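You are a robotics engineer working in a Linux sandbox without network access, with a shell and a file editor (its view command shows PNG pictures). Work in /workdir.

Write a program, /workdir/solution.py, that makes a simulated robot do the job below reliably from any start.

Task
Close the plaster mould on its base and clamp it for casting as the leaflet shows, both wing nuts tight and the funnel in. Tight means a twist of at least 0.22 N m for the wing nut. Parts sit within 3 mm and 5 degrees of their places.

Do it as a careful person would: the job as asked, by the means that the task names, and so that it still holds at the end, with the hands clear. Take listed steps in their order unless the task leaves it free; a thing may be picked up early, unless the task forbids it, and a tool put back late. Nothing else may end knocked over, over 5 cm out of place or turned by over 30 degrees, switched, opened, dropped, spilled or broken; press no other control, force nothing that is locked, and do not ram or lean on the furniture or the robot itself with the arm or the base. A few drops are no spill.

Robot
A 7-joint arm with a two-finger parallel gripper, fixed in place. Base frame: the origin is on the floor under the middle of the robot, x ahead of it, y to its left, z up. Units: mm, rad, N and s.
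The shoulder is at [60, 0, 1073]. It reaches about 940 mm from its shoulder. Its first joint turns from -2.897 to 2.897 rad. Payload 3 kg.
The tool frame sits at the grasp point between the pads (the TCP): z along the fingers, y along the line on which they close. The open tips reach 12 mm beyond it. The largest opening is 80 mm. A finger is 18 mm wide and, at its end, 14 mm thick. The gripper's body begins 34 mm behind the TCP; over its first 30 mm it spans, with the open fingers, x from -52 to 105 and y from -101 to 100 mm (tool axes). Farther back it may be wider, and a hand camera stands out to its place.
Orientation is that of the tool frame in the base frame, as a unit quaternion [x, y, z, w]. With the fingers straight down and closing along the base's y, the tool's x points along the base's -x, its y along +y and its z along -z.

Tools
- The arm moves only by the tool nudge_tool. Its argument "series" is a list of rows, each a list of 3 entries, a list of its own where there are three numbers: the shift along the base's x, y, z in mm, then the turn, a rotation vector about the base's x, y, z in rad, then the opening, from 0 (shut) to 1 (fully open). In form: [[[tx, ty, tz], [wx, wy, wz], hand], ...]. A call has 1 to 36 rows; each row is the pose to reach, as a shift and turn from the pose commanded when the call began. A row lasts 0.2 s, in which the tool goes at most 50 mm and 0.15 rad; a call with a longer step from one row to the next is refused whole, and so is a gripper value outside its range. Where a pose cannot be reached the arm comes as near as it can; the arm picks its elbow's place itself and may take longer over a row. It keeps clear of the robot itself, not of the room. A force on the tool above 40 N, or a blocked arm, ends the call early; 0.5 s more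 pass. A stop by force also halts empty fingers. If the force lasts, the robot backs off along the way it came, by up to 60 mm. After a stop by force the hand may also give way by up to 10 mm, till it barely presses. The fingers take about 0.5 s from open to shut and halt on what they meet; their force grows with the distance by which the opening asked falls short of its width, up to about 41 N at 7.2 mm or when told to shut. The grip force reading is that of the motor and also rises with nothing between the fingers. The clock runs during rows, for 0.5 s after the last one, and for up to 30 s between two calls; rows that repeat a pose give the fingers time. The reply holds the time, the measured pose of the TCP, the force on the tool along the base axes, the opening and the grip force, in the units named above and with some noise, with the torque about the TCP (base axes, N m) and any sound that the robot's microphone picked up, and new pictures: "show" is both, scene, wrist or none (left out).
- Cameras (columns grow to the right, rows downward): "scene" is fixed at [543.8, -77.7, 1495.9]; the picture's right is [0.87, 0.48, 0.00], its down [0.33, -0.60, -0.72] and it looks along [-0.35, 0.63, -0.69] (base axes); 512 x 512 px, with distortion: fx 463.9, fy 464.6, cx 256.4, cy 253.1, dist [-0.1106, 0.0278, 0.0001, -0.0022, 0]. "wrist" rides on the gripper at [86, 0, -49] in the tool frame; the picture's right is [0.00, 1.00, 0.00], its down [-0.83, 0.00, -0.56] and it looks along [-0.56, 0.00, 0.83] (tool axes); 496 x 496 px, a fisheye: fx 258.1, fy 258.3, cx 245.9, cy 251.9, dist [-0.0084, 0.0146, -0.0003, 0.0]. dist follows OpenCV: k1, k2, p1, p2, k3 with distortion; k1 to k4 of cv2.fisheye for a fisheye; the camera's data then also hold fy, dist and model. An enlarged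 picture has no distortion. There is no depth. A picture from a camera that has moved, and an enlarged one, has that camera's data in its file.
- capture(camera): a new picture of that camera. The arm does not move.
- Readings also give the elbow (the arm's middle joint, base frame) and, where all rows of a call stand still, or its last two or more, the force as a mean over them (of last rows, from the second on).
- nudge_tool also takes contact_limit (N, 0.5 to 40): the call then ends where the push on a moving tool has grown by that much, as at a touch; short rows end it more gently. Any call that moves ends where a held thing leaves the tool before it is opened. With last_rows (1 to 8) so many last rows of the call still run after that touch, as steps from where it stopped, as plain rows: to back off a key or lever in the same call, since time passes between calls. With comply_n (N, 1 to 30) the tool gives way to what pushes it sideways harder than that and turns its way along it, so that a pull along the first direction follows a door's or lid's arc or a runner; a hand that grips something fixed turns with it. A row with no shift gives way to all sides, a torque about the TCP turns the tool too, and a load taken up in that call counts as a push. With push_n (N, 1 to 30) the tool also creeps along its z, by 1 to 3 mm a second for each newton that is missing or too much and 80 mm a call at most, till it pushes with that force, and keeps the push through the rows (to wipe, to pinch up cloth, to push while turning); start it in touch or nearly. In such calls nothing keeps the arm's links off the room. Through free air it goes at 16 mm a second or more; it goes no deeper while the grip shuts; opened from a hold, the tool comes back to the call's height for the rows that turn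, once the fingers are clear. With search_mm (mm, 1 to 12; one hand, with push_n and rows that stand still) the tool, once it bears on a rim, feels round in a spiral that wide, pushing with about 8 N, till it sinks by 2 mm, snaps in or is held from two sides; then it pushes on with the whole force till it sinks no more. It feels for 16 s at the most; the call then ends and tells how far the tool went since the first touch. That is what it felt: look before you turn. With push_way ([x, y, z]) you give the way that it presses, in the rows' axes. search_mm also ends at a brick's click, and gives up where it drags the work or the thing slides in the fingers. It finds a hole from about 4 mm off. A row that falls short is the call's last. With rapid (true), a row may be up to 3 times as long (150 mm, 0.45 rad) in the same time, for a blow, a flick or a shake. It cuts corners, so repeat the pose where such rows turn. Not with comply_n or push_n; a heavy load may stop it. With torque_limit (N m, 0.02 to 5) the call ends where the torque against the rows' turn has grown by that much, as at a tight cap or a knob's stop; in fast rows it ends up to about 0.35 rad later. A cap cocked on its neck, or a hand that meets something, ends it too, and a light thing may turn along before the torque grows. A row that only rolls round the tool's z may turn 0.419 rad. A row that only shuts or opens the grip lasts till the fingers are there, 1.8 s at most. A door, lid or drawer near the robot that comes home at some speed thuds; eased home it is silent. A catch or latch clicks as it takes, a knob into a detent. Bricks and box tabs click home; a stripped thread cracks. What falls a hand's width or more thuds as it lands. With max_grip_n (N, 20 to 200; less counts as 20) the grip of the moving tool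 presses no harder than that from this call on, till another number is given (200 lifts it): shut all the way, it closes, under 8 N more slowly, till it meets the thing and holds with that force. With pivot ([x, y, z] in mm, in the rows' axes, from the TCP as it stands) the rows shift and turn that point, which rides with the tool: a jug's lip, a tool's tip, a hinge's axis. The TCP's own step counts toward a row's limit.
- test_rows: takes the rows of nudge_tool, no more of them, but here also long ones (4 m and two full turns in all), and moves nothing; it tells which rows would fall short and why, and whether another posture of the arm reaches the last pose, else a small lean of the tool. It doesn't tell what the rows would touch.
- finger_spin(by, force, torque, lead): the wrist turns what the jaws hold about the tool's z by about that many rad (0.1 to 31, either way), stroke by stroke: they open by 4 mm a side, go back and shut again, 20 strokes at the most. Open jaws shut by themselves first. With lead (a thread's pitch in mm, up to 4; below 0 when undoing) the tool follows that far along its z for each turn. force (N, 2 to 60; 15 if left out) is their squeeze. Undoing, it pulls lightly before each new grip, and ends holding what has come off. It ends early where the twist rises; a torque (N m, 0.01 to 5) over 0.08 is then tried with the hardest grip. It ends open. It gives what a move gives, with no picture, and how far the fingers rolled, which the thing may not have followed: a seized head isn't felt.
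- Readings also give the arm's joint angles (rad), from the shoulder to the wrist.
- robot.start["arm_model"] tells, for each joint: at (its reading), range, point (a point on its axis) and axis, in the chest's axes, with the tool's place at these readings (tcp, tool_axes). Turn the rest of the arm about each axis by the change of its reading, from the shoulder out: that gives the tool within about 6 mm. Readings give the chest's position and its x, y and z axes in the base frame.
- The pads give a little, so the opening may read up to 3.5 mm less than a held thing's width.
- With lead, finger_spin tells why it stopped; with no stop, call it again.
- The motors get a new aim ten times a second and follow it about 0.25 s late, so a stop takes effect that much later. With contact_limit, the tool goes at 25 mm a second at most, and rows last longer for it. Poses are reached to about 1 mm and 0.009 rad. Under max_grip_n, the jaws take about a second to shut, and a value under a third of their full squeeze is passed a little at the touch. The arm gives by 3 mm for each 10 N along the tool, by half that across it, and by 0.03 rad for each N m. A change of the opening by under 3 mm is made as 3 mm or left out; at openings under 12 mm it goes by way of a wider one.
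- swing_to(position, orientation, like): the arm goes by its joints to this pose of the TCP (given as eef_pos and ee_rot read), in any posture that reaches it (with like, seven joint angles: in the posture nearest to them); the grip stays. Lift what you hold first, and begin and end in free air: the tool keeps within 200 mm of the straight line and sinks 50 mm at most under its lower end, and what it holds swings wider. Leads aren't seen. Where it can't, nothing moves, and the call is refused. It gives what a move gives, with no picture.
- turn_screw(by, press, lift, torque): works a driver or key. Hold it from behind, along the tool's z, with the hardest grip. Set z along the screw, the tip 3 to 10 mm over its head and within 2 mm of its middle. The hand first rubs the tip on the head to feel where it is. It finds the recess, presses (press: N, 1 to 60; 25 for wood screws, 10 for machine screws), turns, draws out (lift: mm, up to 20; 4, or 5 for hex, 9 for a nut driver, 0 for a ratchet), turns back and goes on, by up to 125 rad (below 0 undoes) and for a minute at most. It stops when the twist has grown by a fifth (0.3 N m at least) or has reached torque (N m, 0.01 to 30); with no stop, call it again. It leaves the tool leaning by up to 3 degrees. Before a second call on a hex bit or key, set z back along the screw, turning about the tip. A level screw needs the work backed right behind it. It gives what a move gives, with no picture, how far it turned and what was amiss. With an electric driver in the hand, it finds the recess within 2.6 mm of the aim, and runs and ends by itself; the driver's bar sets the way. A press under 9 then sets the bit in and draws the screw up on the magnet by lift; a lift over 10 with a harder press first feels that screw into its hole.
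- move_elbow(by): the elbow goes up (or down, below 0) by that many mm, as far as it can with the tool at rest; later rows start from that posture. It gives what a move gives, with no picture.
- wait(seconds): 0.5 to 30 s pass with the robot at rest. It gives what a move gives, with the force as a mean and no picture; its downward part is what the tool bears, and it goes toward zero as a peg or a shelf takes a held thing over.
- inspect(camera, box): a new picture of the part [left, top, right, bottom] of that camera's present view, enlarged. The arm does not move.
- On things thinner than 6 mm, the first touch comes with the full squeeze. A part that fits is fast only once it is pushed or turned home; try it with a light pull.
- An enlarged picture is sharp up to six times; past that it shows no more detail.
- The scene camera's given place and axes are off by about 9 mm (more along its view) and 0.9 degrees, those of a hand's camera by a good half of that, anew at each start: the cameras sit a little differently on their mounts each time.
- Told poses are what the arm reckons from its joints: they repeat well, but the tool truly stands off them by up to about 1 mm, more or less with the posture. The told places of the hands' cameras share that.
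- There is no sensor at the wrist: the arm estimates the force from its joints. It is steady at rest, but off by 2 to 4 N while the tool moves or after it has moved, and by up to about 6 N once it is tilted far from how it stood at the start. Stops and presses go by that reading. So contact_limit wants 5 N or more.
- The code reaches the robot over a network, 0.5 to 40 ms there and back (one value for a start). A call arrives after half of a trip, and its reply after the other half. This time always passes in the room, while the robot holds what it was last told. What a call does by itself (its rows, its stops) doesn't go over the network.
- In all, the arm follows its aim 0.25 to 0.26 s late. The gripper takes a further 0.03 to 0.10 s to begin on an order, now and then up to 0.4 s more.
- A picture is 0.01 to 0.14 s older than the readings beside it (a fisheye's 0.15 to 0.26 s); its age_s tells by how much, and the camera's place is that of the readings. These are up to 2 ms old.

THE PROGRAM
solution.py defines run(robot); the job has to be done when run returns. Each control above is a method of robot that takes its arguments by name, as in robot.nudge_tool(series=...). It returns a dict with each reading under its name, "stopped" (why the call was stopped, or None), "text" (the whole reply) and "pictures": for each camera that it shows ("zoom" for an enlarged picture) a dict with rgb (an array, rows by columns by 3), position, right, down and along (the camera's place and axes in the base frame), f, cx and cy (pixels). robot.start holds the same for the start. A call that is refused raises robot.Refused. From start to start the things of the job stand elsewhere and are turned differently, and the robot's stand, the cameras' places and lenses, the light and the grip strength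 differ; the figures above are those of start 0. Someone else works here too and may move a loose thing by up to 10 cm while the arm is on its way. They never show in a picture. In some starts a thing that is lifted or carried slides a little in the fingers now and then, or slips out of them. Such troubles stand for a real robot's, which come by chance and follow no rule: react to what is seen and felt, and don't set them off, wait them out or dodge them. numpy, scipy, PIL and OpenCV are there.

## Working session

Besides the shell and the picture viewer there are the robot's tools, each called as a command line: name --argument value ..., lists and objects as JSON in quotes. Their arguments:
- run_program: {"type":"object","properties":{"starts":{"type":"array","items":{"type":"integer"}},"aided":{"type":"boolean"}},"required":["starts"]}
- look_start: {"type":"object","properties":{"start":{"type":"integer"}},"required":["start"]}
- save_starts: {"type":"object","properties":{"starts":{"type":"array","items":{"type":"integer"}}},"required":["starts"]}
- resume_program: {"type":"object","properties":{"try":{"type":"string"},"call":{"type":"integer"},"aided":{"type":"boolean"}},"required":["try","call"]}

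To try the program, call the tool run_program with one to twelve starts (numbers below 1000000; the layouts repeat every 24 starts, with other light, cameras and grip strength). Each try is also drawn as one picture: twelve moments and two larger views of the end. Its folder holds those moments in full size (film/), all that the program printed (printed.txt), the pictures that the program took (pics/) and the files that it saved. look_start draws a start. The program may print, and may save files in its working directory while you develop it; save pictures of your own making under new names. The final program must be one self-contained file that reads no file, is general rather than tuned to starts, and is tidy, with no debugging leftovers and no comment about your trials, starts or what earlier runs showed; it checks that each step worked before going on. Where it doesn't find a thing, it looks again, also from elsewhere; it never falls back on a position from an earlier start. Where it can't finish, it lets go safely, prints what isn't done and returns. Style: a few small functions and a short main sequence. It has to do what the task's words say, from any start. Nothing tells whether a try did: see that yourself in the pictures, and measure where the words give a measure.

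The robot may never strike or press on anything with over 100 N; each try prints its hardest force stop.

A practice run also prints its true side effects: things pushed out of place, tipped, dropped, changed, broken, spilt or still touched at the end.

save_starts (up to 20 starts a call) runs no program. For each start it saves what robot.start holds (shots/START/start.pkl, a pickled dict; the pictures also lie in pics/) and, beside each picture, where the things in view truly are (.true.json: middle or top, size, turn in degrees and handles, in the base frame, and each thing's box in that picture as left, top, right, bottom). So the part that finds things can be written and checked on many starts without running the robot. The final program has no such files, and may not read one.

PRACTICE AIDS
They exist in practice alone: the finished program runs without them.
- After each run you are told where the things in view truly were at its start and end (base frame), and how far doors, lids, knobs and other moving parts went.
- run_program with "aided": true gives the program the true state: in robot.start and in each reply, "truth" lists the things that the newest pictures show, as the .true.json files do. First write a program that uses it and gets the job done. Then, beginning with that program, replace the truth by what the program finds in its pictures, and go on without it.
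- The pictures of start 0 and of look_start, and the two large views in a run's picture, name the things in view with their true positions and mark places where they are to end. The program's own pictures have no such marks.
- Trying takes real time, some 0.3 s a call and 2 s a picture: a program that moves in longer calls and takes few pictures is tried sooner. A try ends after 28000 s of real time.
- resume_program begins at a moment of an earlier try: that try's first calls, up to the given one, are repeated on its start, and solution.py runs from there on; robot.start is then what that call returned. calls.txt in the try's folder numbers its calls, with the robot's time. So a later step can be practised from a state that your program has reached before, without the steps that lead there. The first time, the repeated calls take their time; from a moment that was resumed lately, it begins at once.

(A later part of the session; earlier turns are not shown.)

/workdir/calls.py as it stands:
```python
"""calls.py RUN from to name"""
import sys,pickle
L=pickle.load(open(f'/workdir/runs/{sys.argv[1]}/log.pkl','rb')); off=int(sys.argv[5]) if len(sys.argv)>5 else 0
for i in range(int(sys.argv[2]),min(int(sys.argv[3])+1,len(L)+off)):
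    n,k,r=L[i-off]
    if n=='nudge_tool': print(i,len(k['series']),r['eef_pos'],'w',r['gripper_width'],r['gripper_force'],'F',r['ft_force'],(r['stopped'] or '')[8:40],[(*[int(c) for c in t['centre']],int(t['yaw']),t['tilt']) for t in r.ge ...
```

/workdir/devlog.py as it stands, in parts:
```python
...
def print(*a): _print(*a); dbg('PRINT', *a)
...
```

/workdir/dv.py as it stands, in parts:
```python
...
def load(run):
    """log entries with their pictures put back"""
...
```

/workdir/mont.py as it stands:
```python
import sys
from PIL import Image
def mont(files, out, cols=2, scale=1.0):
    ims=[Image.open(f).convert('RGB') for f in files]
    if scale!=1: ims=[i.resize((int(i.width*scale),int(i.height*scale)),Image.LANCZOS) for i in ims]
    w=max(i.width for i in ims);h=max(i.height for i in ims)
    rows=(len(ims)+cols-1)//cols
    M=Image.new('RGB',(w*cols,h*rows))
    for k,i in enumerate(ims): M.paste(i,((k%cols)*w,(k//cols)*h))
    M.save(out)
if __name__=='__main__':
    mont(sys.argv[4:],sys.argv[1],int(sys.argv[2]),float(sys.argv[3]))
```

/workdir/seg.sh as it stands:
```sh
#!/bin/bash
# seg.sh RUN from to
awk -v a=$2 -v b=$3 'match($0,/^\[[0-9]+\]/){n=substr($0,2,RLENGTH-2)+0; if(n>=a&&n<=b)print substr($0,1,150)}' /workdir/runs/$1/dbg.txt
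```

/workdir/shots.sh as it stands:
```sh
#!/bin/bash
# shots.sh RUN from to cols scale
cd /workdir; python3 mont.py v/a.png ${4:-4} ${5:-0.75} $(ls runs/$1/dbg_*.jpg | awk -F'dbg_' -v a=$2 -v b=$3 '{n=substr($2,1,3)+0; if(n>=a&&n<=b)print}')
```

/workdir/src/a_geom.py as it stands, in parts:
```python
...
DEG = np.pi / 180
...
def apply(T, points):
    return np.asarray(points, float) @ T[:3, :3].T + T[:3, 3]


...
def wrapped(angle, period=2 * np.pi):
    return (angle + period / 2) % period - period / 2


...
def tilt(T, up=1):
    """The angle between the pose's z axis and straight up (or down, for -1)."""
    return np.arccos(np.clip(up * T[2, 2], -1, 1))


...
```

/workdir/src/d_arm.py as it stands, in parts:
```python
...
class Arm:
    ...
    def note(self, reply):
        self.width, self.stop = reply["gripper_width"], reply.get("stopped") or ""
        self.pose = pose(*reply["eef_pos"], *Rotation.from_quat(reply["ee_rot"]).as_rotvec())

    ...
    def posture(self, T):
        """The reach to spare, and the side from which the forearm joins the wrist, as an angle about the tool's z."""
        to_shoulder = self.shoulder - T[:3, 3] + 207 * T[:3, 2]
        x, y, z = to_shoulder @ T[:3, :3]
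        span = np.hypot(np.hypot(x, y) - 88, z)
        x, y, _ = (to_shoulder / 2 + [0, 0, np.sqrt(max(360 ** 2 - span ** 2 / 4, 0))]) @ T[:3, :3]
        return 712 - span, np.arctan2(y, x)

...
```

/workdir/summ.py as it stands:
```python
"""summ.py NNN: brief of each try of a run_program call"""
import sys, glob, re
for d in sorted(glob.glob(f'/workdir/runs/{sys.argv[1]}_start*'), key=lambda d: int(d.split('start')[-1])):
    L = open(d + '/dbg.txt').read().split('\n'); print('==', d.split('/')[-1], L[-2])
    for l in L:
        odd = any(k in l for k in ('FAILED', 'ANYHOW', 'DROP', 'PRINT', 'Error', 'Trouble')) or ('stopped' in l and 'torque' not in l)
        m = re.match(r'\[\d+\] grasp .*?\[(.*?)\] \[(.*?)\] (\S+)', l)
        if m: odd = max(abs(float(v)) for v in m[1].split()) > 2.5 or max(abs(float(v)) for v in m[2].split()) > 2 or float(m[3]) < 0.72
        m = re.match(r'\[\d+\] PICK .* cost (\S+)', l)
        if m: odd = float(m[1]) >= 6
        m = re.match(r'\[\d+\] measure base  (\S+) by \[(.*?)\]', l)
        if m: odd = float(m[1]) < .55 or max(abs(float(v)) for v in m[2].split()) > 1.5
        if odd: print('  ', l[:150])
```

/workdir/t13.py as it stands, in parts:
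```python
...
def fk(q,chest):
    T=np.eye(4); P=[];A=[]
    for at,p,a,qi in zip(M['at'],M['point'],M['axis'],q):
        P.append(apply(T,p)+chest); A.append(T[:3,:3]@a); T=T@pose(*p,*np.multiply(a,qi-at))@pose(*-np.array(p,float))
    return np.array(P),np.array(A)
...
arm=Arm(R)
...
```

run_program --starts '[12,13,14,15,16,17]'

```text
start 12: the program ran to its end; ended at 1142 s after 473 calls; force stops 0; side effects: none; picture: runs/031_start12/film.png
truly, at the start (base frame, mm): plaster foot plug middle [456.0, 412.0, 761.0], turned -40.0 degrees; plaster mould half middle [314.0, 833.0, 802.0], turned -75.0 degrees; plaster mould half middle [694.0, 499.0, 802.0], turned -9.0 degrees; mould yoke middle [580.0, 545.0, 773.0], turned 117.0 degrees; mould yoke middle [541.0, 299.0, 773.0], turned 11.0 degrees; plaster collar middle [191.0, 712.0, 763.0], turned 139.0 degrees; clamp bar middle [336.0, 495.0, 758.0], turned -33.0 degrees; slip funnel middle [227.0, 789.0, 788.0], turned 138.0 degrees; wing nut middle [273.0, 748.0, 791.0], turned 48.0 degrees; wing nut middle [309.0, 715.0, 791.0], turned 48.0 degrees; red picture tile middle [693.0, 177.0, 757.0], turned 140.0 degrees; orange picture tile middle [764.0, 113.0, 757.0], turned 55.0 degrees
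truly, at the end (base frame, mm): plaster foot plug middle [409.0, 587.0, 779.0], turned 17.0 degrees; plaster mould half middle [417.0, 605.0, 820.0], turned -26.0 degrees; plaster mould half middle [401.0, 571.0, 820.0], turned 154.0 degrees; mould yoke middle [372.0, 606.0, 864.0], turned 156.0 degrees; mould yoke middle [443.0, 572.0, 864.0], turned -25.0 degrees; plaster collar middle [409.0, 589.0, 881.0], turned 84.0 degrees; clamp bar middle [404.0, 580.0, 916.0], turned -31.0 degrees; slip funnel middle [227.0, 789.0, 788.0], turned 138.0 degrees; wing nut middle [273.0, 748.0, 791.0], turned 48.0 degrees; wing nut middle [338.0, 620.0, 924.0], turned -148.0 degrees; casting base middle [409.0, 587.0, 835.0], turned -25.0 degrees; funnel rest middle [264.0, 756.0, 768.0], turned -42.0 degrees; leaflet middle [653.0, 811.0, 883.0], turned -52.0 degrees
truly, parts that move: spares box back clip turns from 0 (shut) to 120 (open) degrees: 0 at the start, 0 to 0 on the way, 0 at the end
Trouble: the base is not seen where it was.
Trouble: the base is not seen where it was.
Trouble: the wing nut is not seen on its stud.
Trouble: the wing nut was not taken up.
Trouble: the wing nut was not taken up.
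Trouble: the wing nut was not taken up.
Trouble: the wing nut was not taken up.
Trouble: the wing nut was not taken up.
Trouble: the wing nut was not taken up.
Trouble: the wing nut was not taken up.
Trouble: the wing nut was not taken up.
Trouble: the wing nut was not taken up.
Not done: first wing nut, second wing nut, funnel

start 13: the program ran to its end; ended at 922 s after 414 calls; force stops 0; side effects: none; picture: runs/031_start13/film.png
truly, at the start (base frame, mm): plaster foot plug middle [119.0, 636.0, 761.0], turned 97.0 degrees; plaster mould half middle [246.0, 857.0, 802.0], turned 159.0 degrees; plaster mould half middle [479.0, 536.0, 802.0], turned 103.0 degrees; mould yoke middle [333.0, 441.0, 773.0], turned 45.0 degrees; mould yoke middle [606.0, 512.0, 773.0], turned -64.0 degrees; plaster collar middle [26.0, 731.0, 763.0], turned 37.0 degrees; clamp bar middle [474.0, 370.0, 758.0], turned 43.0 degrees; slip funnel middle [112.0, 824.0, 788.0], turned 136.0 degrees; wing nut middle [157.0, 781.0, 791.0], turned 46.0 degrees; wing nut middle [191.0, 747.0, 791.0], turned 46.0 degrees
truly, at the end (base frame, mm): plaster mould half middle [338.0, 650.0, 820.0], turned -46.0 degrees; plaster mould half middle [312.0, 624.0, 820.0], turned 134.0 degrees; mould yoke middle [353.0, 608.0, 864.0], turned -46.0 degrees; mould yoke middle [296.0, 666.0, 864.0], turned -46.0 degrees; plaster collar middle [325.0, 637.0, 881.0], turned -24.0 degrees; clamp bar middle [325.0, 636.0, 902.0], turned 135.0 degrees; slip funnel middle [325.0, 637.0, 918.0], turned 134.0 degrees; wing nut middle [270.0, 692.0, 921.0], turned 75.0 degrees; wing nut middle [380.0, 581.0, 921.0], turned 84.0 degrees; casting base middle [325.0, 636.0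, 835.0], turned -45.0 degrees; leaflet middle [524.0, 815.0, 883.0], turned -46.0 degrees; funnel rest middle [148.0, 790.0, 768.0], turned -44.0 degrees
truly, parts that move: spares box back clip turns from 0 (shut) to 120 (open) degrees: 0 at the start, 0 to 0 on the way, 0 at the end; tool box back clip turns from 0 (shut) to 120 (open) degrees: 0 at the start, 0 to 0 on the way, 0 at the end
The mould is closed and clamped, and the funnel is in.

start 14: the program ran to its end; ended at 997 s after 427 calls; force stops 0; side effects: none; picture: runs/031_start14/film.png
truly, at the start (base frame, mm): plaster foot plug middle [61.0, 585.0, 761.0], turned 160.0 degrees; plaster mould half middle [422.0, 607.0, 802.0], turned -49.0 degrees; plaster mould half middle [420.0, 475.0, 802.0], turned -79.0 degrees; mould yoke middle [310.0, 371.0, 773.0], turned 152.0 degrees; mould yoke middle [221.0, 337.0, 773.0], turned -132.0 degrees; plaster collar middle [-29.0, 643.0, 763.0], turned 130.0 degrees; clamp bar middle [170.0, 453.0, 758.0], turned -45.0 degrees; slip funnel middle [36.0, 737.0, 788.0], turned 140.0 degrees; wing nut middle [84.0, 697.0, 791.0], turned 50.0 degrees; wing nut middle [121.0, 666.0, 791.0], turned 50.0 degrees; funnel rest middle [75.0, 705.0, 768.0], turned -40.0 degrees
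truly, at the end (base frame, mm): plaster mould half middle [267.0, 579.0, 820.0], turned -45.0 degrees; plaster mould half middle [240.0, 553.0, 820.0], turned 134.0 degrees; mould yoke middle [283.0, 537.0, 864.0], turned 135.0 degrees; mould yoke middle [225.0, 595.0, 864.0], turned 135.0 degrees; plaster collar middle [253.0, 566.0, 881.0], turned 54.0 degrees; clamp bar middle [255.0, 566.0, 902.0], turned -45.0 degrees; slip funnel middle [254.0, 566.0, 918.0], turned 135.0 degrees; wing nut middle [200.0, 621.0, 921.0], turned 86.0 degrees; wing nut middle [309.0, 510.0, 921.0], turned -97.0 degrees; casting base middle [254.0, 566.0, 835.0], turned -45.0 degrees; funnel rest middle [75.0, 705.0, 768.0], turned -40.0 degrees; leaflet middle [491.0, 762.0, 883.0], turned -46.0 degrees
truly, parts that move: spares box back clip turns from 0 (shut) to 120 (open) degrees: 0 at the start, 0 to 0 on the way, 0 at the end
Trouble: the part slipped out of the fingers.
The mould is closed and clamped, and the funnel is in.

start 15: the program ran to its end; ended at 894 s after 405 calls; force stops 0; side effects: none; picture: runs/031_start15/film.png
truly, at the start (base frame, mm): plaster foot plug middle [219.0, 620.0, 761.0], turned 32.0 degrees; plaster mould half middle [302.0, 820.0, 802.0], turned 69.0 degrees; plaster mould half middle [596.0, 503.0, 802.0], turned -129.0 degrees; mould yoke middle [478.0, 285.0, 773.0], turned -10.0 degrees; mould yoke middle [621.0, 393.0, 773.0], turned 8.0 degrees; plaster collar middle [142.0, 594.0, 763.0], turned -44.0 degrees; clamp bar middle [322.0, 442.0, 758.0], turned -40.0 degrees; slip funnel middle [190.0, 766.0, 788.0], turned 132.0 degrees; wing nut middle [231.0, 719.0, 791.0], turned 42.0 degrees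; wing nut middle [263.0, 684.0, 791.0], turned 42.0 degrees; red picture tile middle [658.0, 141.0, 757.0], turned 140.0 degrees; blue picture tile middle [721.0, 212.0, 757.0], turned -140.0 degrees; orange picture tile middle [728.0, 78.0, 757.0], turned 55.0 degrees
truly, at the end (base frame, mm): plaster mould half middle [383.0, 553.0, 820.0], turned 135.0 degrees; plaster mould half middle [409.0, 579.0, 820.0], turned -45.0 degrees; mould yoke middle [425.0, 537.0, 864.0], turned -45.0 degrees; mould yoke middle [368.0, 595.0, 864.0], turned 135.0 degrees; plaster collar middle [396.0, 567.0, 881.0], turned -59.0 degrees; clamp bar middle [396.0, 566.0, 902.0], turned 135.0 degrees; slip funnel middle [397.0, 566.0, 918.0], turned -46.0 degrees; wing nut middle [341.0, 621.0, 921.0], turned 75.0 degrees; wing nut middle [451.0, 510.0, 921.0], turned 90.0 degrees; casting base middle [396.0, 566.0, 835.0], turned -45.0 degrees; funnel rest middle [223.0, 728.0, 768.0], turned -48.0 degrees; leaflet middle [646.0, 781.0, 883.0], turned -52.0 degrees
truly, parts that move: spares box back clip turns from 0 (shut) to 120 (open) degrees: 0 at the start, 0 to 0 on the way, 0 at the end; tool box back clip turns from 0 (shut) to 120 (open) degrees: 0 at the start, 0 to 0 on the way, 0 at the end
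The mould is closed and clamped, and the funnel is in.

start 16: the program ran to its end; ended at 1063 s after 197 calls; force stops 0; side effects: none; picture: runs/031_start16/film.png
truly, at the start (base frame, mm): plaster foot plug middle [397.0, 785.0, 761.0], turned -106.0 degrees; plaster mould half middle [282.0, 801.0, 802.0], turned -150.0 degrees; plaster mould half middle [569.0, 553.0, 802.0], turned 55.0 degrees; mould yoke middle [344.0, 415.0, 773.0], turned -131.0 degrees; mould yoke middle [453.0, 438.0, 773.0], turned 28.0 degrees; plaster collar middle [121.0, 651.0, 763.0], turned 178.0 degrees; clamp bar middle [566.0, 326.0, 758.0], turned 16.0 degrees; slip funnel middle [132.0, 786.0, 788.0], turned 144.0 degrees; wing nut middle [182.0, 750.0, 791.0], turned 54.0 degrees; wing nut middle [221.0, 721.0, 791.0], turned 54.0 degrees; funnel rest middle [173.0, 757.0, 768.0], turned -36.0 degrees; casting base middle [361.0, 601.0, 835.0], turned -45.0 degrees
truly, at the end (base frame, mm): plaster foot plug middle [397.0, 785.0, 761.0], turned -106.0 degrees; plaster mould half middle [49.0, 745.0, 802.0], turned -150.0 degrees; plaster mould half middle [569.0, 553.0, 802.0], turned 55.0 degrees; mould yoke middle [344.0, 415.0, 773.0], turned -131.0 degrees; mould yoke middle [453.0, 438.0, 773.0], turned 28.0 degrees; plaster collar middle [121.0, 651.0, 763.0], turned 178.0 degrees; clamp bar middle [566.0, 326.0, 758.0], turned 16.0 degrees; slip funnel middle [132.0, 786.0, 788.0], turned 144.0 degrees; wing nut middle [276.0, 713.0, 761.0], turned 54.0 degrees; wing nut middle [205.0, 643.0, 761.0], turned 53.0 degrees; casting base middle [361.0, 601.0, 835.0], turned -45.0 degrees; leaflet middle [566.0, 847.0, 883.0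], turned -48.0 degrees; funnel rest middle [173.0, 757.0, 768.0], turned -36.0 degrees
truly, parts that move: spares box back clip turns from 0 (shut) to 120 (open) degrees: 0 at the start, 0 to 0 on the way, 0 at the end
Trouble: there is no way to take the plug.
Trouble: there is no way to take the plug.
Trouble: there is no way to take the plug.
Trouble: there is no way to take the plug.
Trouble: there is no way to take the plug.
Trouble: there is no way to take the plug.
Trouble: there is no way to take the plug.
Trouble: there is no way to take the plug.
Trouble: there is no way to take the plug.
Trouble: there is no way to take the plug.
Trouble: there is no way to take the plug.
Trouble: there is no way to take the plug.
Not done: foot plug, rear half, front half, first yoke, second yoke, collar, clamp bar, first wing nut, second wing nut, funnel

start 17: the program ran to its end; ended at 852 s after 386 calls; force stops 0; side effects: none; picture: runs/031_start17/film.png
truly, at the start (base frame, mm): plaster foot plug middle [164.0, 502.0, 761.0], turned 76.0 degrees; plaster mould half middle [285.0, 750.0, 802.0], turned 10.0 degrees; plaster mould half middle [671.0, 482.0, 802.0], turned -156.0 degrees; mould yoke middle [517.0, 321.0, 773.0], turned 63.0 degrees; mould yoke middle [461.0, 300.0, 773.0], turned -142.0 degrees; plaster collar middle [97.0, 580.0, 763.0], turned 161.0 degrees; clamp bar middle [277.0, 407.0, 758.0], turned -38.0 degrees; slip funnel middle [159.0, 705.0, 788.0], turned 119.0 degrees; wing nut middle [189.0, 651.0, 791.0], turned 29.0 degrees; wing nut middle [213.0, 609.0, 791.0], turned 29.0 degrees; casting base middle [361.0, 530.0, 835.0], turned -45.0 degrees; funnel rest middle [184.0, 661.0, 768.0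], turned -61.0 degrees
truly, at the end (base frame, mm): plaster mould half middle [347.0, 517.0, 820.0], turned 135.0 degrees; plaster mould half middle [373.0, 544.0, 820.0], turned -45.0 degrees; mould yoke middle [332.0, 560.0, 864.0], turned -45.0 degrees; mould yoke middle [389.0, 501.0, 864.0], turned -45.0 degrees; plaster collar middle [360.0, 530.0, 881.0], turned 85.0 degrees; clamp bar middle [360.0, 530.0, 902.0], turned -45.0 degrees; slip funnel middle [360.0, 530.0, 918.0], turned -45.0 degrees; wing nut middle [306.0, 586.0, 921.0], turned 72.0 degrees; wing nut middle [415.0, 475.0, 921.0], turned 82.0 degrees; casting base middle [360.0, 530.0, 835.0], turned -45.0 degrees; funnel rest middle [184.0, 662.0, 768.0], turned -61.0 degrees; leaflet middle [519.0, 823.0, 883.0], turned -46.0 degrees
truly, parts that move: spares box back clip turns from 0 (shut) to 120 (open) degrees: 0 at the start, 0 to 0 on the way, 0 at the end
The mould is closed and clamped, and the funnel is in.
```

```bash
cd /workdir; python3 summ.py 031 | cut -c1-140 | awk '/^==/{n=0} n++<16'
```

```text
== 031_start12 [473] cpu 287
   [37] PICK mould half cost 9.0 lean 0 w 42 [-223.4   70.9   72.4] yaw -29.6 tilt 24.1 room 22 spare 9 twist 33
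   [53] PICK mould half cost 8.0 lean 0 w 42 [240.3 101.7  70.1] yaw 36.0 tilt 11.9 room 11 spare 33 twist 132
   [134] grasp yoke [ 0.4 -0.   0.9] [-0.  -3.3  0.1] 0.94 w 15.2 
   [191] grasp bar [0.4 0.1 0.1] [-0.6 -6.4  0.4] 0.86 w 38.0 
   [191] measure base  0.82 by [ 2.2  0.2 -0.5] [ 0.   0.  -0.4]  
   [197] measure base  0.81 by [ 2.1  0.2 -0.3] [ 0.   0.  -0.4]  
   [205] measure base  0.30 by [-0.7  4.3 -0.4] [-0.1  0.   3.8]  FAILED
   [206] PRINT Trouble: the base is not seen where it was.
   [225] measure base  0.32 by [ 0.9  1.6 -0. ] [0.  0.  1.2]  FAILED
   [226] PRINT Trouble: the base is not seen where it was.
   [283] measure wing nut  0.01 by [ 0.5  0.6 -1.9] [  0.3  -0.2 -11.1] [-76.4   0.6 139.3] yaw 47.7 tilt 0.3 FAILED
   [283] PRINT Trouble: the wing nut is not seen on its stud.
   [295] ANYHOW wing nut 3 reach 27 score 0.78 next 0.39 [-81.5 -43.2 146. ] yaw -107.0 tilt 1.6 11s 
   [304] PRINT Trouble: the wing nut was not taken up.
   [316] ANYHOW wing nut 3 reach 27 score 0.75 next 0.44 [-81.7 -44.7 145.6] yaw -106.2 tilt 1.7 11s 
== 031_start13 [414] cpu 100
   [52] PICK mould half cost 15.2 lean 26 w 42 [-189.6  105.4   68.6] yaw -155.7 tilt 26.0 room 10 spare 6 twist -97
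   [63] grasp mould half [ 2.7  0.4 -2.2] [ -0.1 -12.3   0.6] 0.88 w 42.3 
   [170] grasp bar [0.8 0.1 0.5] [-0.  -5.1 -0. ] 0.88 w 37.8 
   [405] grasp funnel [ 0.4  0.1 -0.2] [-0.1  0.2  0. ] 0.71 w 55.5 
   [414] PRINT The mould is closed and clamped, and the funnel is in.
== 031_start14 [427] cpu 186
   [45]    stopped: stopped in row 6: the held thing left the tool; the commanded pose is  F [-0.9, 0.1, -1.6] Mz -0.27 [426.7, 475.8, 868.4
   [45] PRINT Trouble: the part slipped out of the fingers.
   [53] ANYHOW mould half 3 reach 160 score 0.73 next 0.57 [172.5  38.8 -19.3] yaw -34.9 tilt 0.0 63s 
   [59] ANYHOW mould half 3 reach 53 score 0.80 next 0.56 [172.3  38.7 -18.7] yaw -34.9 tilt 0.1 41s 
   [104] grasp mould half [ 0.3 -0.6  3.1] [-1.4  0.5  0. ] 0.88 w 32.9 
   [177] grasp bar [ 1.8 -0.  11.9] [-0.1  0.6 -0. ] 0.89 w 37.4 
   [204] measure base  0.81 by [ 1.  -1.6 -0.4] [-0.1 -0.1 -0.7]  
   [418] grasp funnel [-0.3  0.  -1. ] [ 0.1  0.  -0. ] 0.71 w 55.3 
   [427] PRINT The mould is closed and clamped, and the funnel is in.
== 031_start15 [405] cpu 79
   [42] PICK mould half cost 9.5 lean 0 w 42 [-238.3   88.8   71.8] yaw 114.2 tilt 24.1 room 29 spare 41 twist 175
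   [405] PRINT The mould is closed and clamped, and the funnel is in.
== 031_start16 [197] cpu 631
   [19] PICK mould half cost 7.5 lean 0 w 42 [-199.6   62.2   70.6] yaw -105.0 tilt 12.0 room 23 spare 15 twist -45
   [64] PRINT Trouble: there is no way to take the plug.
   [70] ANYHOW plug 3 reach 160 score 0.73 next 0.53 [-104.4  156.6  -19.5] yaw 0.0 tilt 0.5 26s 
   [76] ANYHOW plug 3 reach 33 score 0.73 next 0.35 [-104.2  155.4  -19.2] yaw 45.0 tilt 0.3 13s 
   [76] PRINT Trouble: there is no way to take the plug.
   [82] ANYHOW plug 3 reach 160 score 0.73 next 0.45 [-104.1  156.1  -19.7] yaw 0.0 tilt 1.1 26s 
   [88] ANYHOW plug 3 reach 33 score 0.90 next 0.73 [-104.1  155.7  -17.8] yaw 45.0 tilt 0.4 12s 
   [88] PRINT Trouble: there is no way to take the plug.
   [94] ANYHOW plug 3 reach 160 score 0.73 next 0.45 [-104.4  156.9  -19.4] yaw 0.0 tilt 0.9 25s 
   [100] ANYHOW plug 3 reach 33 score 0.70 next 0.37 [-104.2  155.6  -17.9] yaw 45.0 tilt 0.6 12s 
   [100] PRINT Trouble: there is no way to take the plug.
   [106] ANYHOW plug 3 reach 160 score 0.74 next 0.55 [-104.3  156.5  -19.4] yaw 0.0 tilt 0.4 24s 
   [112] ANYHOW plug 3 reach 33 score 0.76 next 0.36 [-104.4  155.7  -18. ] yaw 45.0 tilt 0.5 10s 
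   [112] PRINT Trouble: there is no way to take the plug.
   [118] ANYHOW plug 3 reach 160 score 0.71 next 0.53 [-104.2  156.2  -19.3] yaw 0.0 tilt 0.6 25s 
== 031_start17 [386] cpu 75
   [29] grasp plug [ 0.8 -0.  -0.4] [-0.   0.6 -0. ] 0.68 w 46.3 
   [47] grasp mould half [0.2 0.8 6.7] [1.4 0.3 0.2] 0.94 w 32.5 
   [85] grasp yoke [ 0.9 -0.   1.8] [ 0.  -4.5 -0.1] 0.94 w 15.1 
   [386] PRINT The mould is closed and clamped, and the funnel is in.
```

View /workdir/runs/031_start12/film.png

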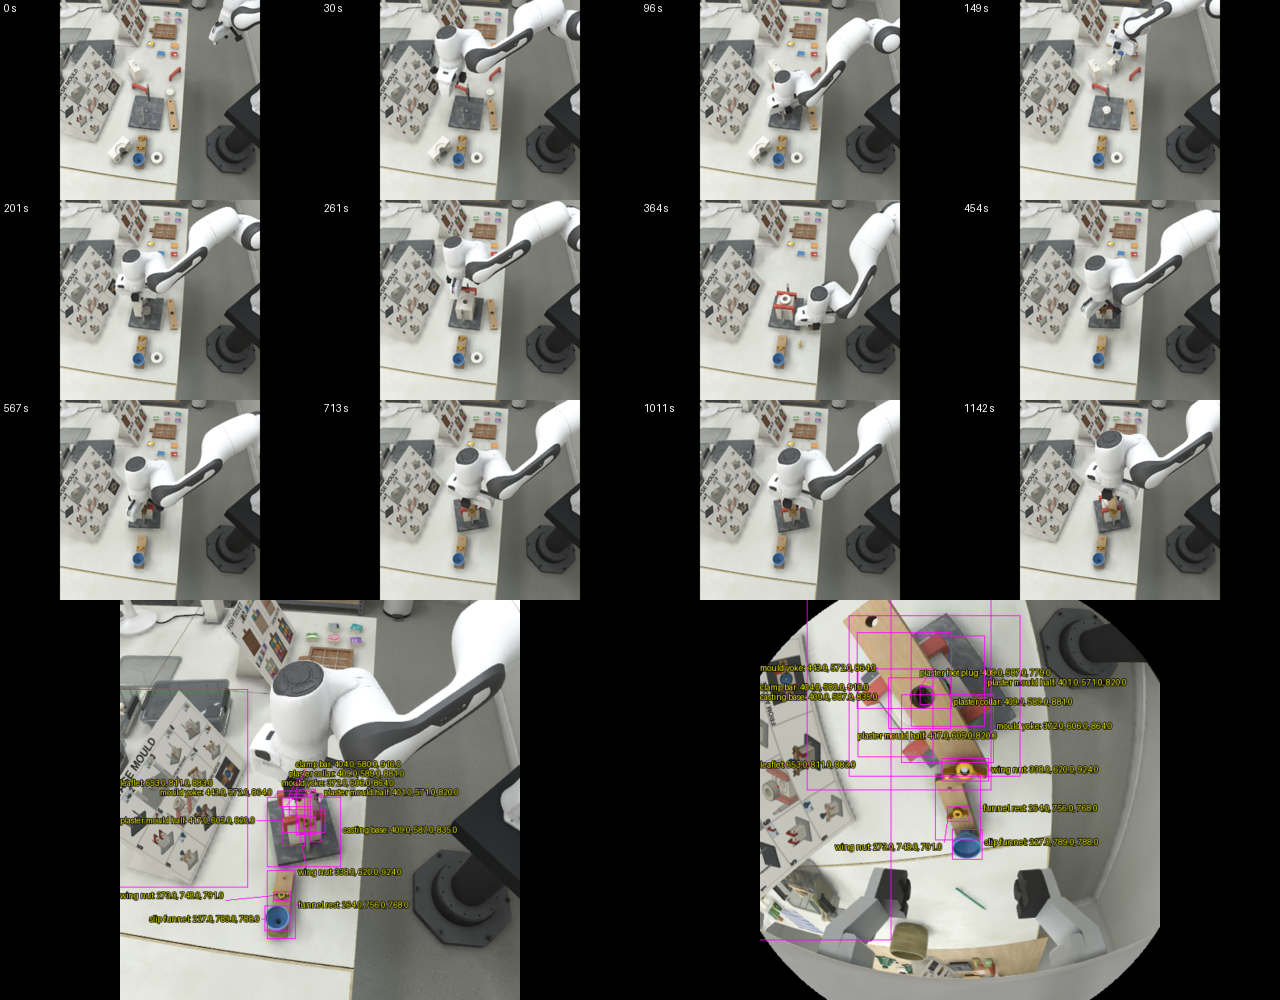

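```bash
cd /workdir && ./seg.sh 031_start12 183 284 | cut -c1-135 | head -60; python3 calls.py 031_start12 190 206 xx | cut -c1-120; python3 calls.py 031_start12 207 228 xx | cut -c1-120
```

```text
[185] grasp bar [-0.8 -0.1 -0. ] [-0.2  0.6  0.1] 0.86 w 38.0 
[185] measure base  0.79 by [-0.4  0.  -0.2] [-0.  0. -0.]  
[187] lower False [-1.3 -0.9 25.8] [-2.7, -2.7, 0.1]
[191] grasp bar [0.4 0.1 0.1] [-0.6 -6.4  0.4] 0.86 w 38.0 
[191] measure base  0.82 by [ 2.2  0.2 -0.5] [ 0.   0.  -0.4]  
[193] lower False [-0.6 -1.  26. ] [-1.5, -1.5, 1.1]
[197] grasp bar [ 0.2 -0.1  0. ] [-0.3 -0.5  0.3] 0.89 w 38.0 
[197] measure base  0.81 by [ 2.1  0.2 -0.3] [ 0.   0.  -0.4]  
[199] lower True [0.1 0.  1.7] [-0.5, 1.6, 0.6]
[205] measure base  0.30 by [-0.7  4.3 -0.4] [-0.1  0.   3.8]  FAILED
[206] fit base 1 0.08 [77.6 10.6 -0. ] yaw 5.6 tilt 0.0 LOW
[206] PRINT Trouble: the base is not seen where it was.
[206] PICK wing nut cost 0.0 lean 0 w 40 [-182.  -102.8    3.9] yaw -86.5 tilt 0.0 room 20 spare 112 twist -27
[208] fit wing nut 1 0.81 [-182.  -101.6  -17.7] yaw -176.6 tilt 0.0 
[209] fit wing nut 1 0.81 [-182.3 -101.4  -17.6] yaw -176.5 tilt 0.0 
[216] grasp wing nut [-0.2 -0.1  0.2] [0.1 0.3 0. ] 0.83 w 38.9 
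[216] measure base  0.56 by [ 0.5 -0.5 -0.1] [-0.  -0.   0.9]  
[218] lower True [-0.2 -0.  -0.1] [-0.4, 0.1, 0.4]
[225] measure base  0.32 by [ 0.9  1.6 -0. ] [0.  0.  1.2]  FAILED
[226] fit base 1 0.18 [-2.   6.8 -0. ] yaw 5.5 tilt 0.0 LOW
[226] PRINT Trouble: the base is not seen where it was.
[229] measure wing nut  0.87 by [-0.4  1.  -1.1] [-0.1 -0.2 -0.1] [-77.7  -0.4 149.1] yaw 103.9 tilt 0.5 
[235] measure wing nut  0.88 by [ 0.1 -0.2 -0.3] [-0.1 -0.1  0.2] [-77.8  -0.6 148.2] yaw -75.9 tilt 0.4 
[241] measure wing nut  0.87 by [-0.  -0.1 -0.1] [-0.   0.1  0.5] [-77.7  -0.6 147.4] yaw 104.7 tilt 0.3 
[247] measure wing nut  0.88 by [ 0.1  0.1 -0.1] [-0.1  0.   0.4] [-77.6  -0.7 146.7] yaw -74.7 tilt 0.3 
[253] measure wing nut  0.89 by [ 0.2 -0.2 -0.2] [ 0.  -0.   0.2] [-77.5  -0.4 145.9] yaw 105.3 tilt 0.3 
[259] measure wing nut  0.88 by [-0.1 -0.3  0.1] [ 0.1 -0.1  0.6] [-77.8  -0.4 145.4] yaw -74.0 tilt 0.3 
[265] measure wing nut  0.87 by [-0.1 -0.   0.1] [0.  0.  0.7] [-77.7  -0.5 144.8] yaw 106.7 tilt 0.3 
[271] measure wing nut  0.87 by [ 0.1  0.  -0. ] [-0.  -0.  -7.2] [-77.6  -0.6 144.2] yaw -80.7 tilt 0.2 
[273]    stopped: stopped in row 14: the torque grew by the amount asked; the commanded  F [0.8, -3.4, 2.4] Mz 1.3 [381.3, 652.7, 928.3
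[277] measure wing nut  0.82 by [-1.2  1.  -2.3] [ 0.5 -0.7 -2. ] [-76.1  -0.1 141.8] yaw -125.6 tilt 0.6 
[283] measure wing nut  0.01 by [ 0.5  0.6 -1.9] [  0.3  -0.2 -11.1] [-76.4   0.6 139.3] yaw 47.7 tilt 0.3 FAILED
[283] PRINT Trouble: the wing nut is not seen on its stud.
192 6 [378.0, 653.9, 934.7] w 38.0 44.7 F [-4.8, -3.8, -1.8]  []
193 15 [378.1, 654.6, 931.9] w 38.0 44.0 F [-1.5, -1.5, 1.1] in row 5: the force on the tool  []
194 4 [378.6, 655.0, 942.2] w 38.0 43.9 F [-1.5, 1.1, -2.2]  []
195 5 [347.0, 624.1, 942.5] w 38.0 44.4 F [-1.7, 0.7, -1.2]  []
198 6 [380.8, 654.4, 935.4] w 38.0 44.5 F [0.2, -1.6, -0.6]  []
199 16 [380.7, 654.7, 907.3] w 38.0 44.5 F [-0.5, 1.6, 0.6] in row 16: the force on the tool []
200 2 [380.7, 654.7, 907.3] w 38.0 44.2 F [-0.4, 1.5, 0.0]  []
201 3 [380.7, 654.7, 907.3] w 45.9 0.1 F [-0.4, 1.3, 0.1]  []
202 5 [378.5, 656.3, 929.2] w 45.9 0.1 F [-0.3, 0.6, 1.2]  []
203 3 [378.3, 656.2, 955.3] w 45.9 0.0 F [-0.6, 0.1, -1.0]  []
207 18 [234.1, 658.1, 817.9] w 49.8 0.1 F [-0.4, 0.4, -0.2]  []
210 4 [235.1, 658.8, 789.5] w 49.8 0.1 F [0.2, 0.6, 0.2]  []
211 7 [235.0, 659.6, 767.8] w 49.8 0.1 F [-2.6, -1.0, 1.7]  []
212 3 [235.3, 659.4, 768.3] w 38.9 44.4 F [-0.9, 1.6, -0.1]  []
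213 6 [235.4, 659.4, 788.5] w 38.9 44.1 F [-0.3, -0.1, -1.5]  []
214 34 [381.0, 655.1, 950.6] w 38.9 44.1 F [-0.3, -0.2, -0.9]  []
217 2 [379.2, 653.7, 943.0] w 38.9 44.4 F [-1.3, -0.2, 0.2]  []
218 6 [379.6, 653.5, 935.3] w 38.9 43.7 F [-0.4, 0.1, 0.4] in row 6: the force on the tool  []
219 32 [380.4, 652.9, 935.6] w 38.9 44.2 F [-0.1, 2.1, 4.5]  []
220 2 [380.4, 652.9, 935.6] w 38.9 43.7 F [-0.7, 3.3, 1.0]  []
221 3 [380.4, 652.9, 935.5] w 46.9 0.0 F [-0.2, 3.1, 1.1]  []
222 5 [380.2, 653.1, 957.2] w 46.9 0.1 F [-2.2, 0.1, -1.8]  []
223 3 [380.1, 652.7, 983.0] w 46.9 0.1 F [-2.0, 1.6, -1.5]  []
227 36 [380.9, 652.5, 982.8] w 26.1 0.0 F [-0.9, 0.5, -0.1]  []
228 3 [380.6, 652.3, 963.8] w 26.1 0.1 F [-1.6, 0.6, -1.1]  []
```

```bash
cd /workdir && ./seg.sh 031_start12 160 184 | cut -c1-135 | tail -8; python3 calls.py 031_start12 180 191 xx | cut -c1-120;  python3 calls.py 031_start12 271 283 xx | cut -c1-120; ./shots.sh 031_start12 178 283 6 0.42; ls runs/031_start12/pics | head -3
```

```text
[160] PICK wing nut cost 3.0 lean 0 w 40 [-165.7   -6.8   35.7] yaw 2.6 tilt 23.9 room 11 spare 3 twist 67
[162] fit wing nut 1 0.78 [-167.6   -6.8   11.5] yaw 93.0 tilt 0.0 
[163] fit wing nut 1 0.79 [-168.3   -6.7   11.6] yaw 92.9 tilt 0.1 
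[167] PUT wing nut [-180.  -100.   -17.8] yaw -177.4 tilt 0.1 tool [-180.  -100.     5.8] yaw 92.6 tilt 24.0 room 23
[170] grasp wing nut [-0.6 -0.   0. ] [0.1 0.7 0. ] 0.80 w 38.9 
[175] PICK bar cost 4.0 lean 0 w 38 [ -66.9 -159.1   -3.4] yaw 12.1 tilt 0.1 room 9 spare 213 twist 79
[177] fit bar 1 0.85 [   7.7 -143.   -18.4] yaw 12.3 tilt 0.0 
[178] fit bar 1 0.85 [   7.7 -142.8  -18.3] yaw -167.7 tilt 0.0 
180 7 [271.1, 536.8, 762.1] w 45.9 0.1 F [-1.4, 0.9, 0.4]  []
181 3 [271.1, 536.7, 762.0] w 38.0 43.9 F [-1.3, 0.8, 0.4]  []
182 6 [270.9, 536.9, 782.2] w 38.0 44.0 F [-1.2, -0.4, -0.9]  []
183 20 [344.2, 624.9, 943.2] w 38.0 44.2 F [-1.3, -0.2, -0.3]  []
186 6 [375.9, 655.1, 936.0] w 38.3 44.7 F [-6.6, -4.6, 0.5]  []
187 16 [375.5, 655.4, 932.1] w 38.3 43.6 F [-2.7, -2.7, 0.1] in row 6: the force on the tool  []
188 4 [376.3, 655.1, 941.9] w 38.0 44.2 F [-3.2, -2.4, -0.3]  []
189 5 [345.3, 624.9, 942.7] w 38.0 44.3 F [-1.0, 1.6, -0.7]  []
272 7 [379.7, 652.6, 927.9] w 25.7 0.1 F [-2.8, 0.1, 1.6]  []
273 32 [381.3, 652.7, 928.3] w 23.8 31.0 F [0.8, -3.4, 2.4] in row 14: the torque grew by th []
274 3 [379.5, 654.0, 928.6] w 26.4 0.0 F [-2.1, 0.7, 1.0]  []
275 4 [379.2, 654.1, 958.3] w 26.4 0.0 F [-1.4, -1.1, 0.0]  []
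276 7 [377.8, 653.6, 958.0] w 26.4 0.0 F [-1.1, 1.0, 0.5]  []
278 8 [380.2, 651.6, 926.1] w 26.4 0.0 F [-1.1, 0.0, 1.3]  []
279 32 [384.9, 649.4, 928.9] w 26.1 0.2 F [5.4, -3.3, 5.2]  []
280 3 [380.2, 652.0, 926.5] w 25.7 0.4 F [-1.9, 1.3, 3.1]  []
281 4 [380.9, 651.8, 956.1] w 25.7 0.0 F [-0.8, 0.3, -2.3]  []
282 31 [379.1, 652.7, 955.0] w 25.7 0.0 F [-2.4, 0.2, -0.6]  []
000_scene.json
000_scene.png
000_wrist.json
```

View /workdir/v/a.png

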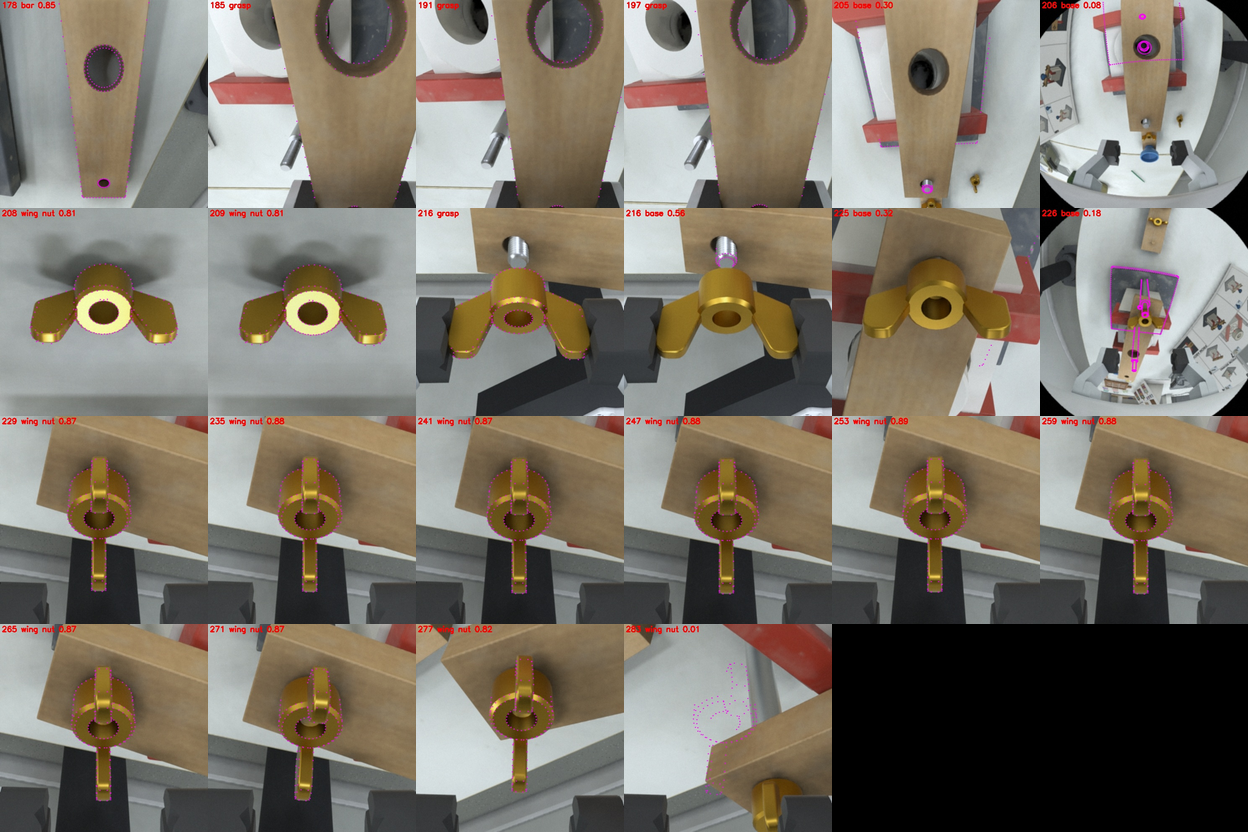

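```bash
cd /workdir && cat > t15.py <<'E'
from t13 import *
rows=[]
for f in sorted(glob.glob('runs/02[0-9]*/log.pkl')+glob.glob('runs/03*/log.pkl')+glob.glob('runs/018*/log.pkl')):
    for n,k,r in pickle.load(open(f,'rb')):
        if n!='nudge_tool': continue
        P,A=fk(r['joint angles'],np.array(r['chest position'])); arm.note(r); T=arm.pose
        x,y,_=apply(inv(T),P[4]); sp,est=arm.posture(T)
        if T[2,3]<850: rows.append((tilt(T,-1)/DEG,wrapped(np.arctan2(y,x)-est)/DEG,sp))
rows=np.array(rows)
for t0,t1 in((0,8),(8,30),(30,90)):
  for a,b in((-50,15),(15,40),(40,80),(80,150),(150,400)):
    m=(rows[:,2]>=a)&(rows[:,2]<b)&(rows[:,0]>=t0)&(rows[:,0]<t1)
    if m.any(): print('tilt',t0,t1,'spare',a,b,m.sum(),np.percentile(rows[m,1],[0,10,50,90,100]))
E
python3 t15.py; grep -h "PICK bar" runs/018*/dbg.txt runs/02[46]*/dbg.txt runs/031*/dbg.txt | awk '{print $5}' | sort | uniq -c | tr '\n' ' '
```

```text
tilt 0 8 spare -50 15 26 [-10.8 -10.5  -2.2   5.2   5.9]
tilt 0 8 spare 15 40 103 [-12.4  -9.4   0.7  14.9  16.3]
tilt 0 8 spare 40 80 129 [-25.5 -18.9  -3.9  12.5  20.9]
tilt 0 8 spare 80 150 754 [-32.  -29.7 -22.6   5.2  27.9]
tilt 0 8 spare 150 400 858 [-35.9 -33.9  -9.7  12.6  37.8]
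tilt 8 30 spare -50 15 29 [-8.6 -7.8 -5.4  8.6 10.4]
tilt 8 30 spare 15 40 71 [-17.9 -10.4   0.4   6.2  13.6]
tilt 8 30 spare 40 80 58 [-14.9 -11.4  -1.6  10.7  19.9]
tilt 8 30 spare 80 150 101 [-20.6 -18.6   1.9  19.8  37.5]
tilt 8 30 spare 150 400 176 [-38.5 -29.3  11.4  33.4 103.6]
tilt 30 90 spare -50 15 1 [8.1 8.1 8.1 8.1 8.1]
tilt 30 90 spare 15 40 11 [-9.3 -8.9  4.1  8.2  8.2]
tilt 30 90 spare 40 80 30 [-19.4 -14.8  -5.6  12.5  13.3]
tilt 30 90 spare 80 150 20 [-20.2 -18.9  -7.   21.2  21.7]
tilt 30 90 spare 150 400 154 [-95.9 -17.8  18.7  22.   64.5]
      3 1.5       3 2.0       1 2.5       1 3.5       6 4.0       2 5.0       2 5.5       1 8.5 
```

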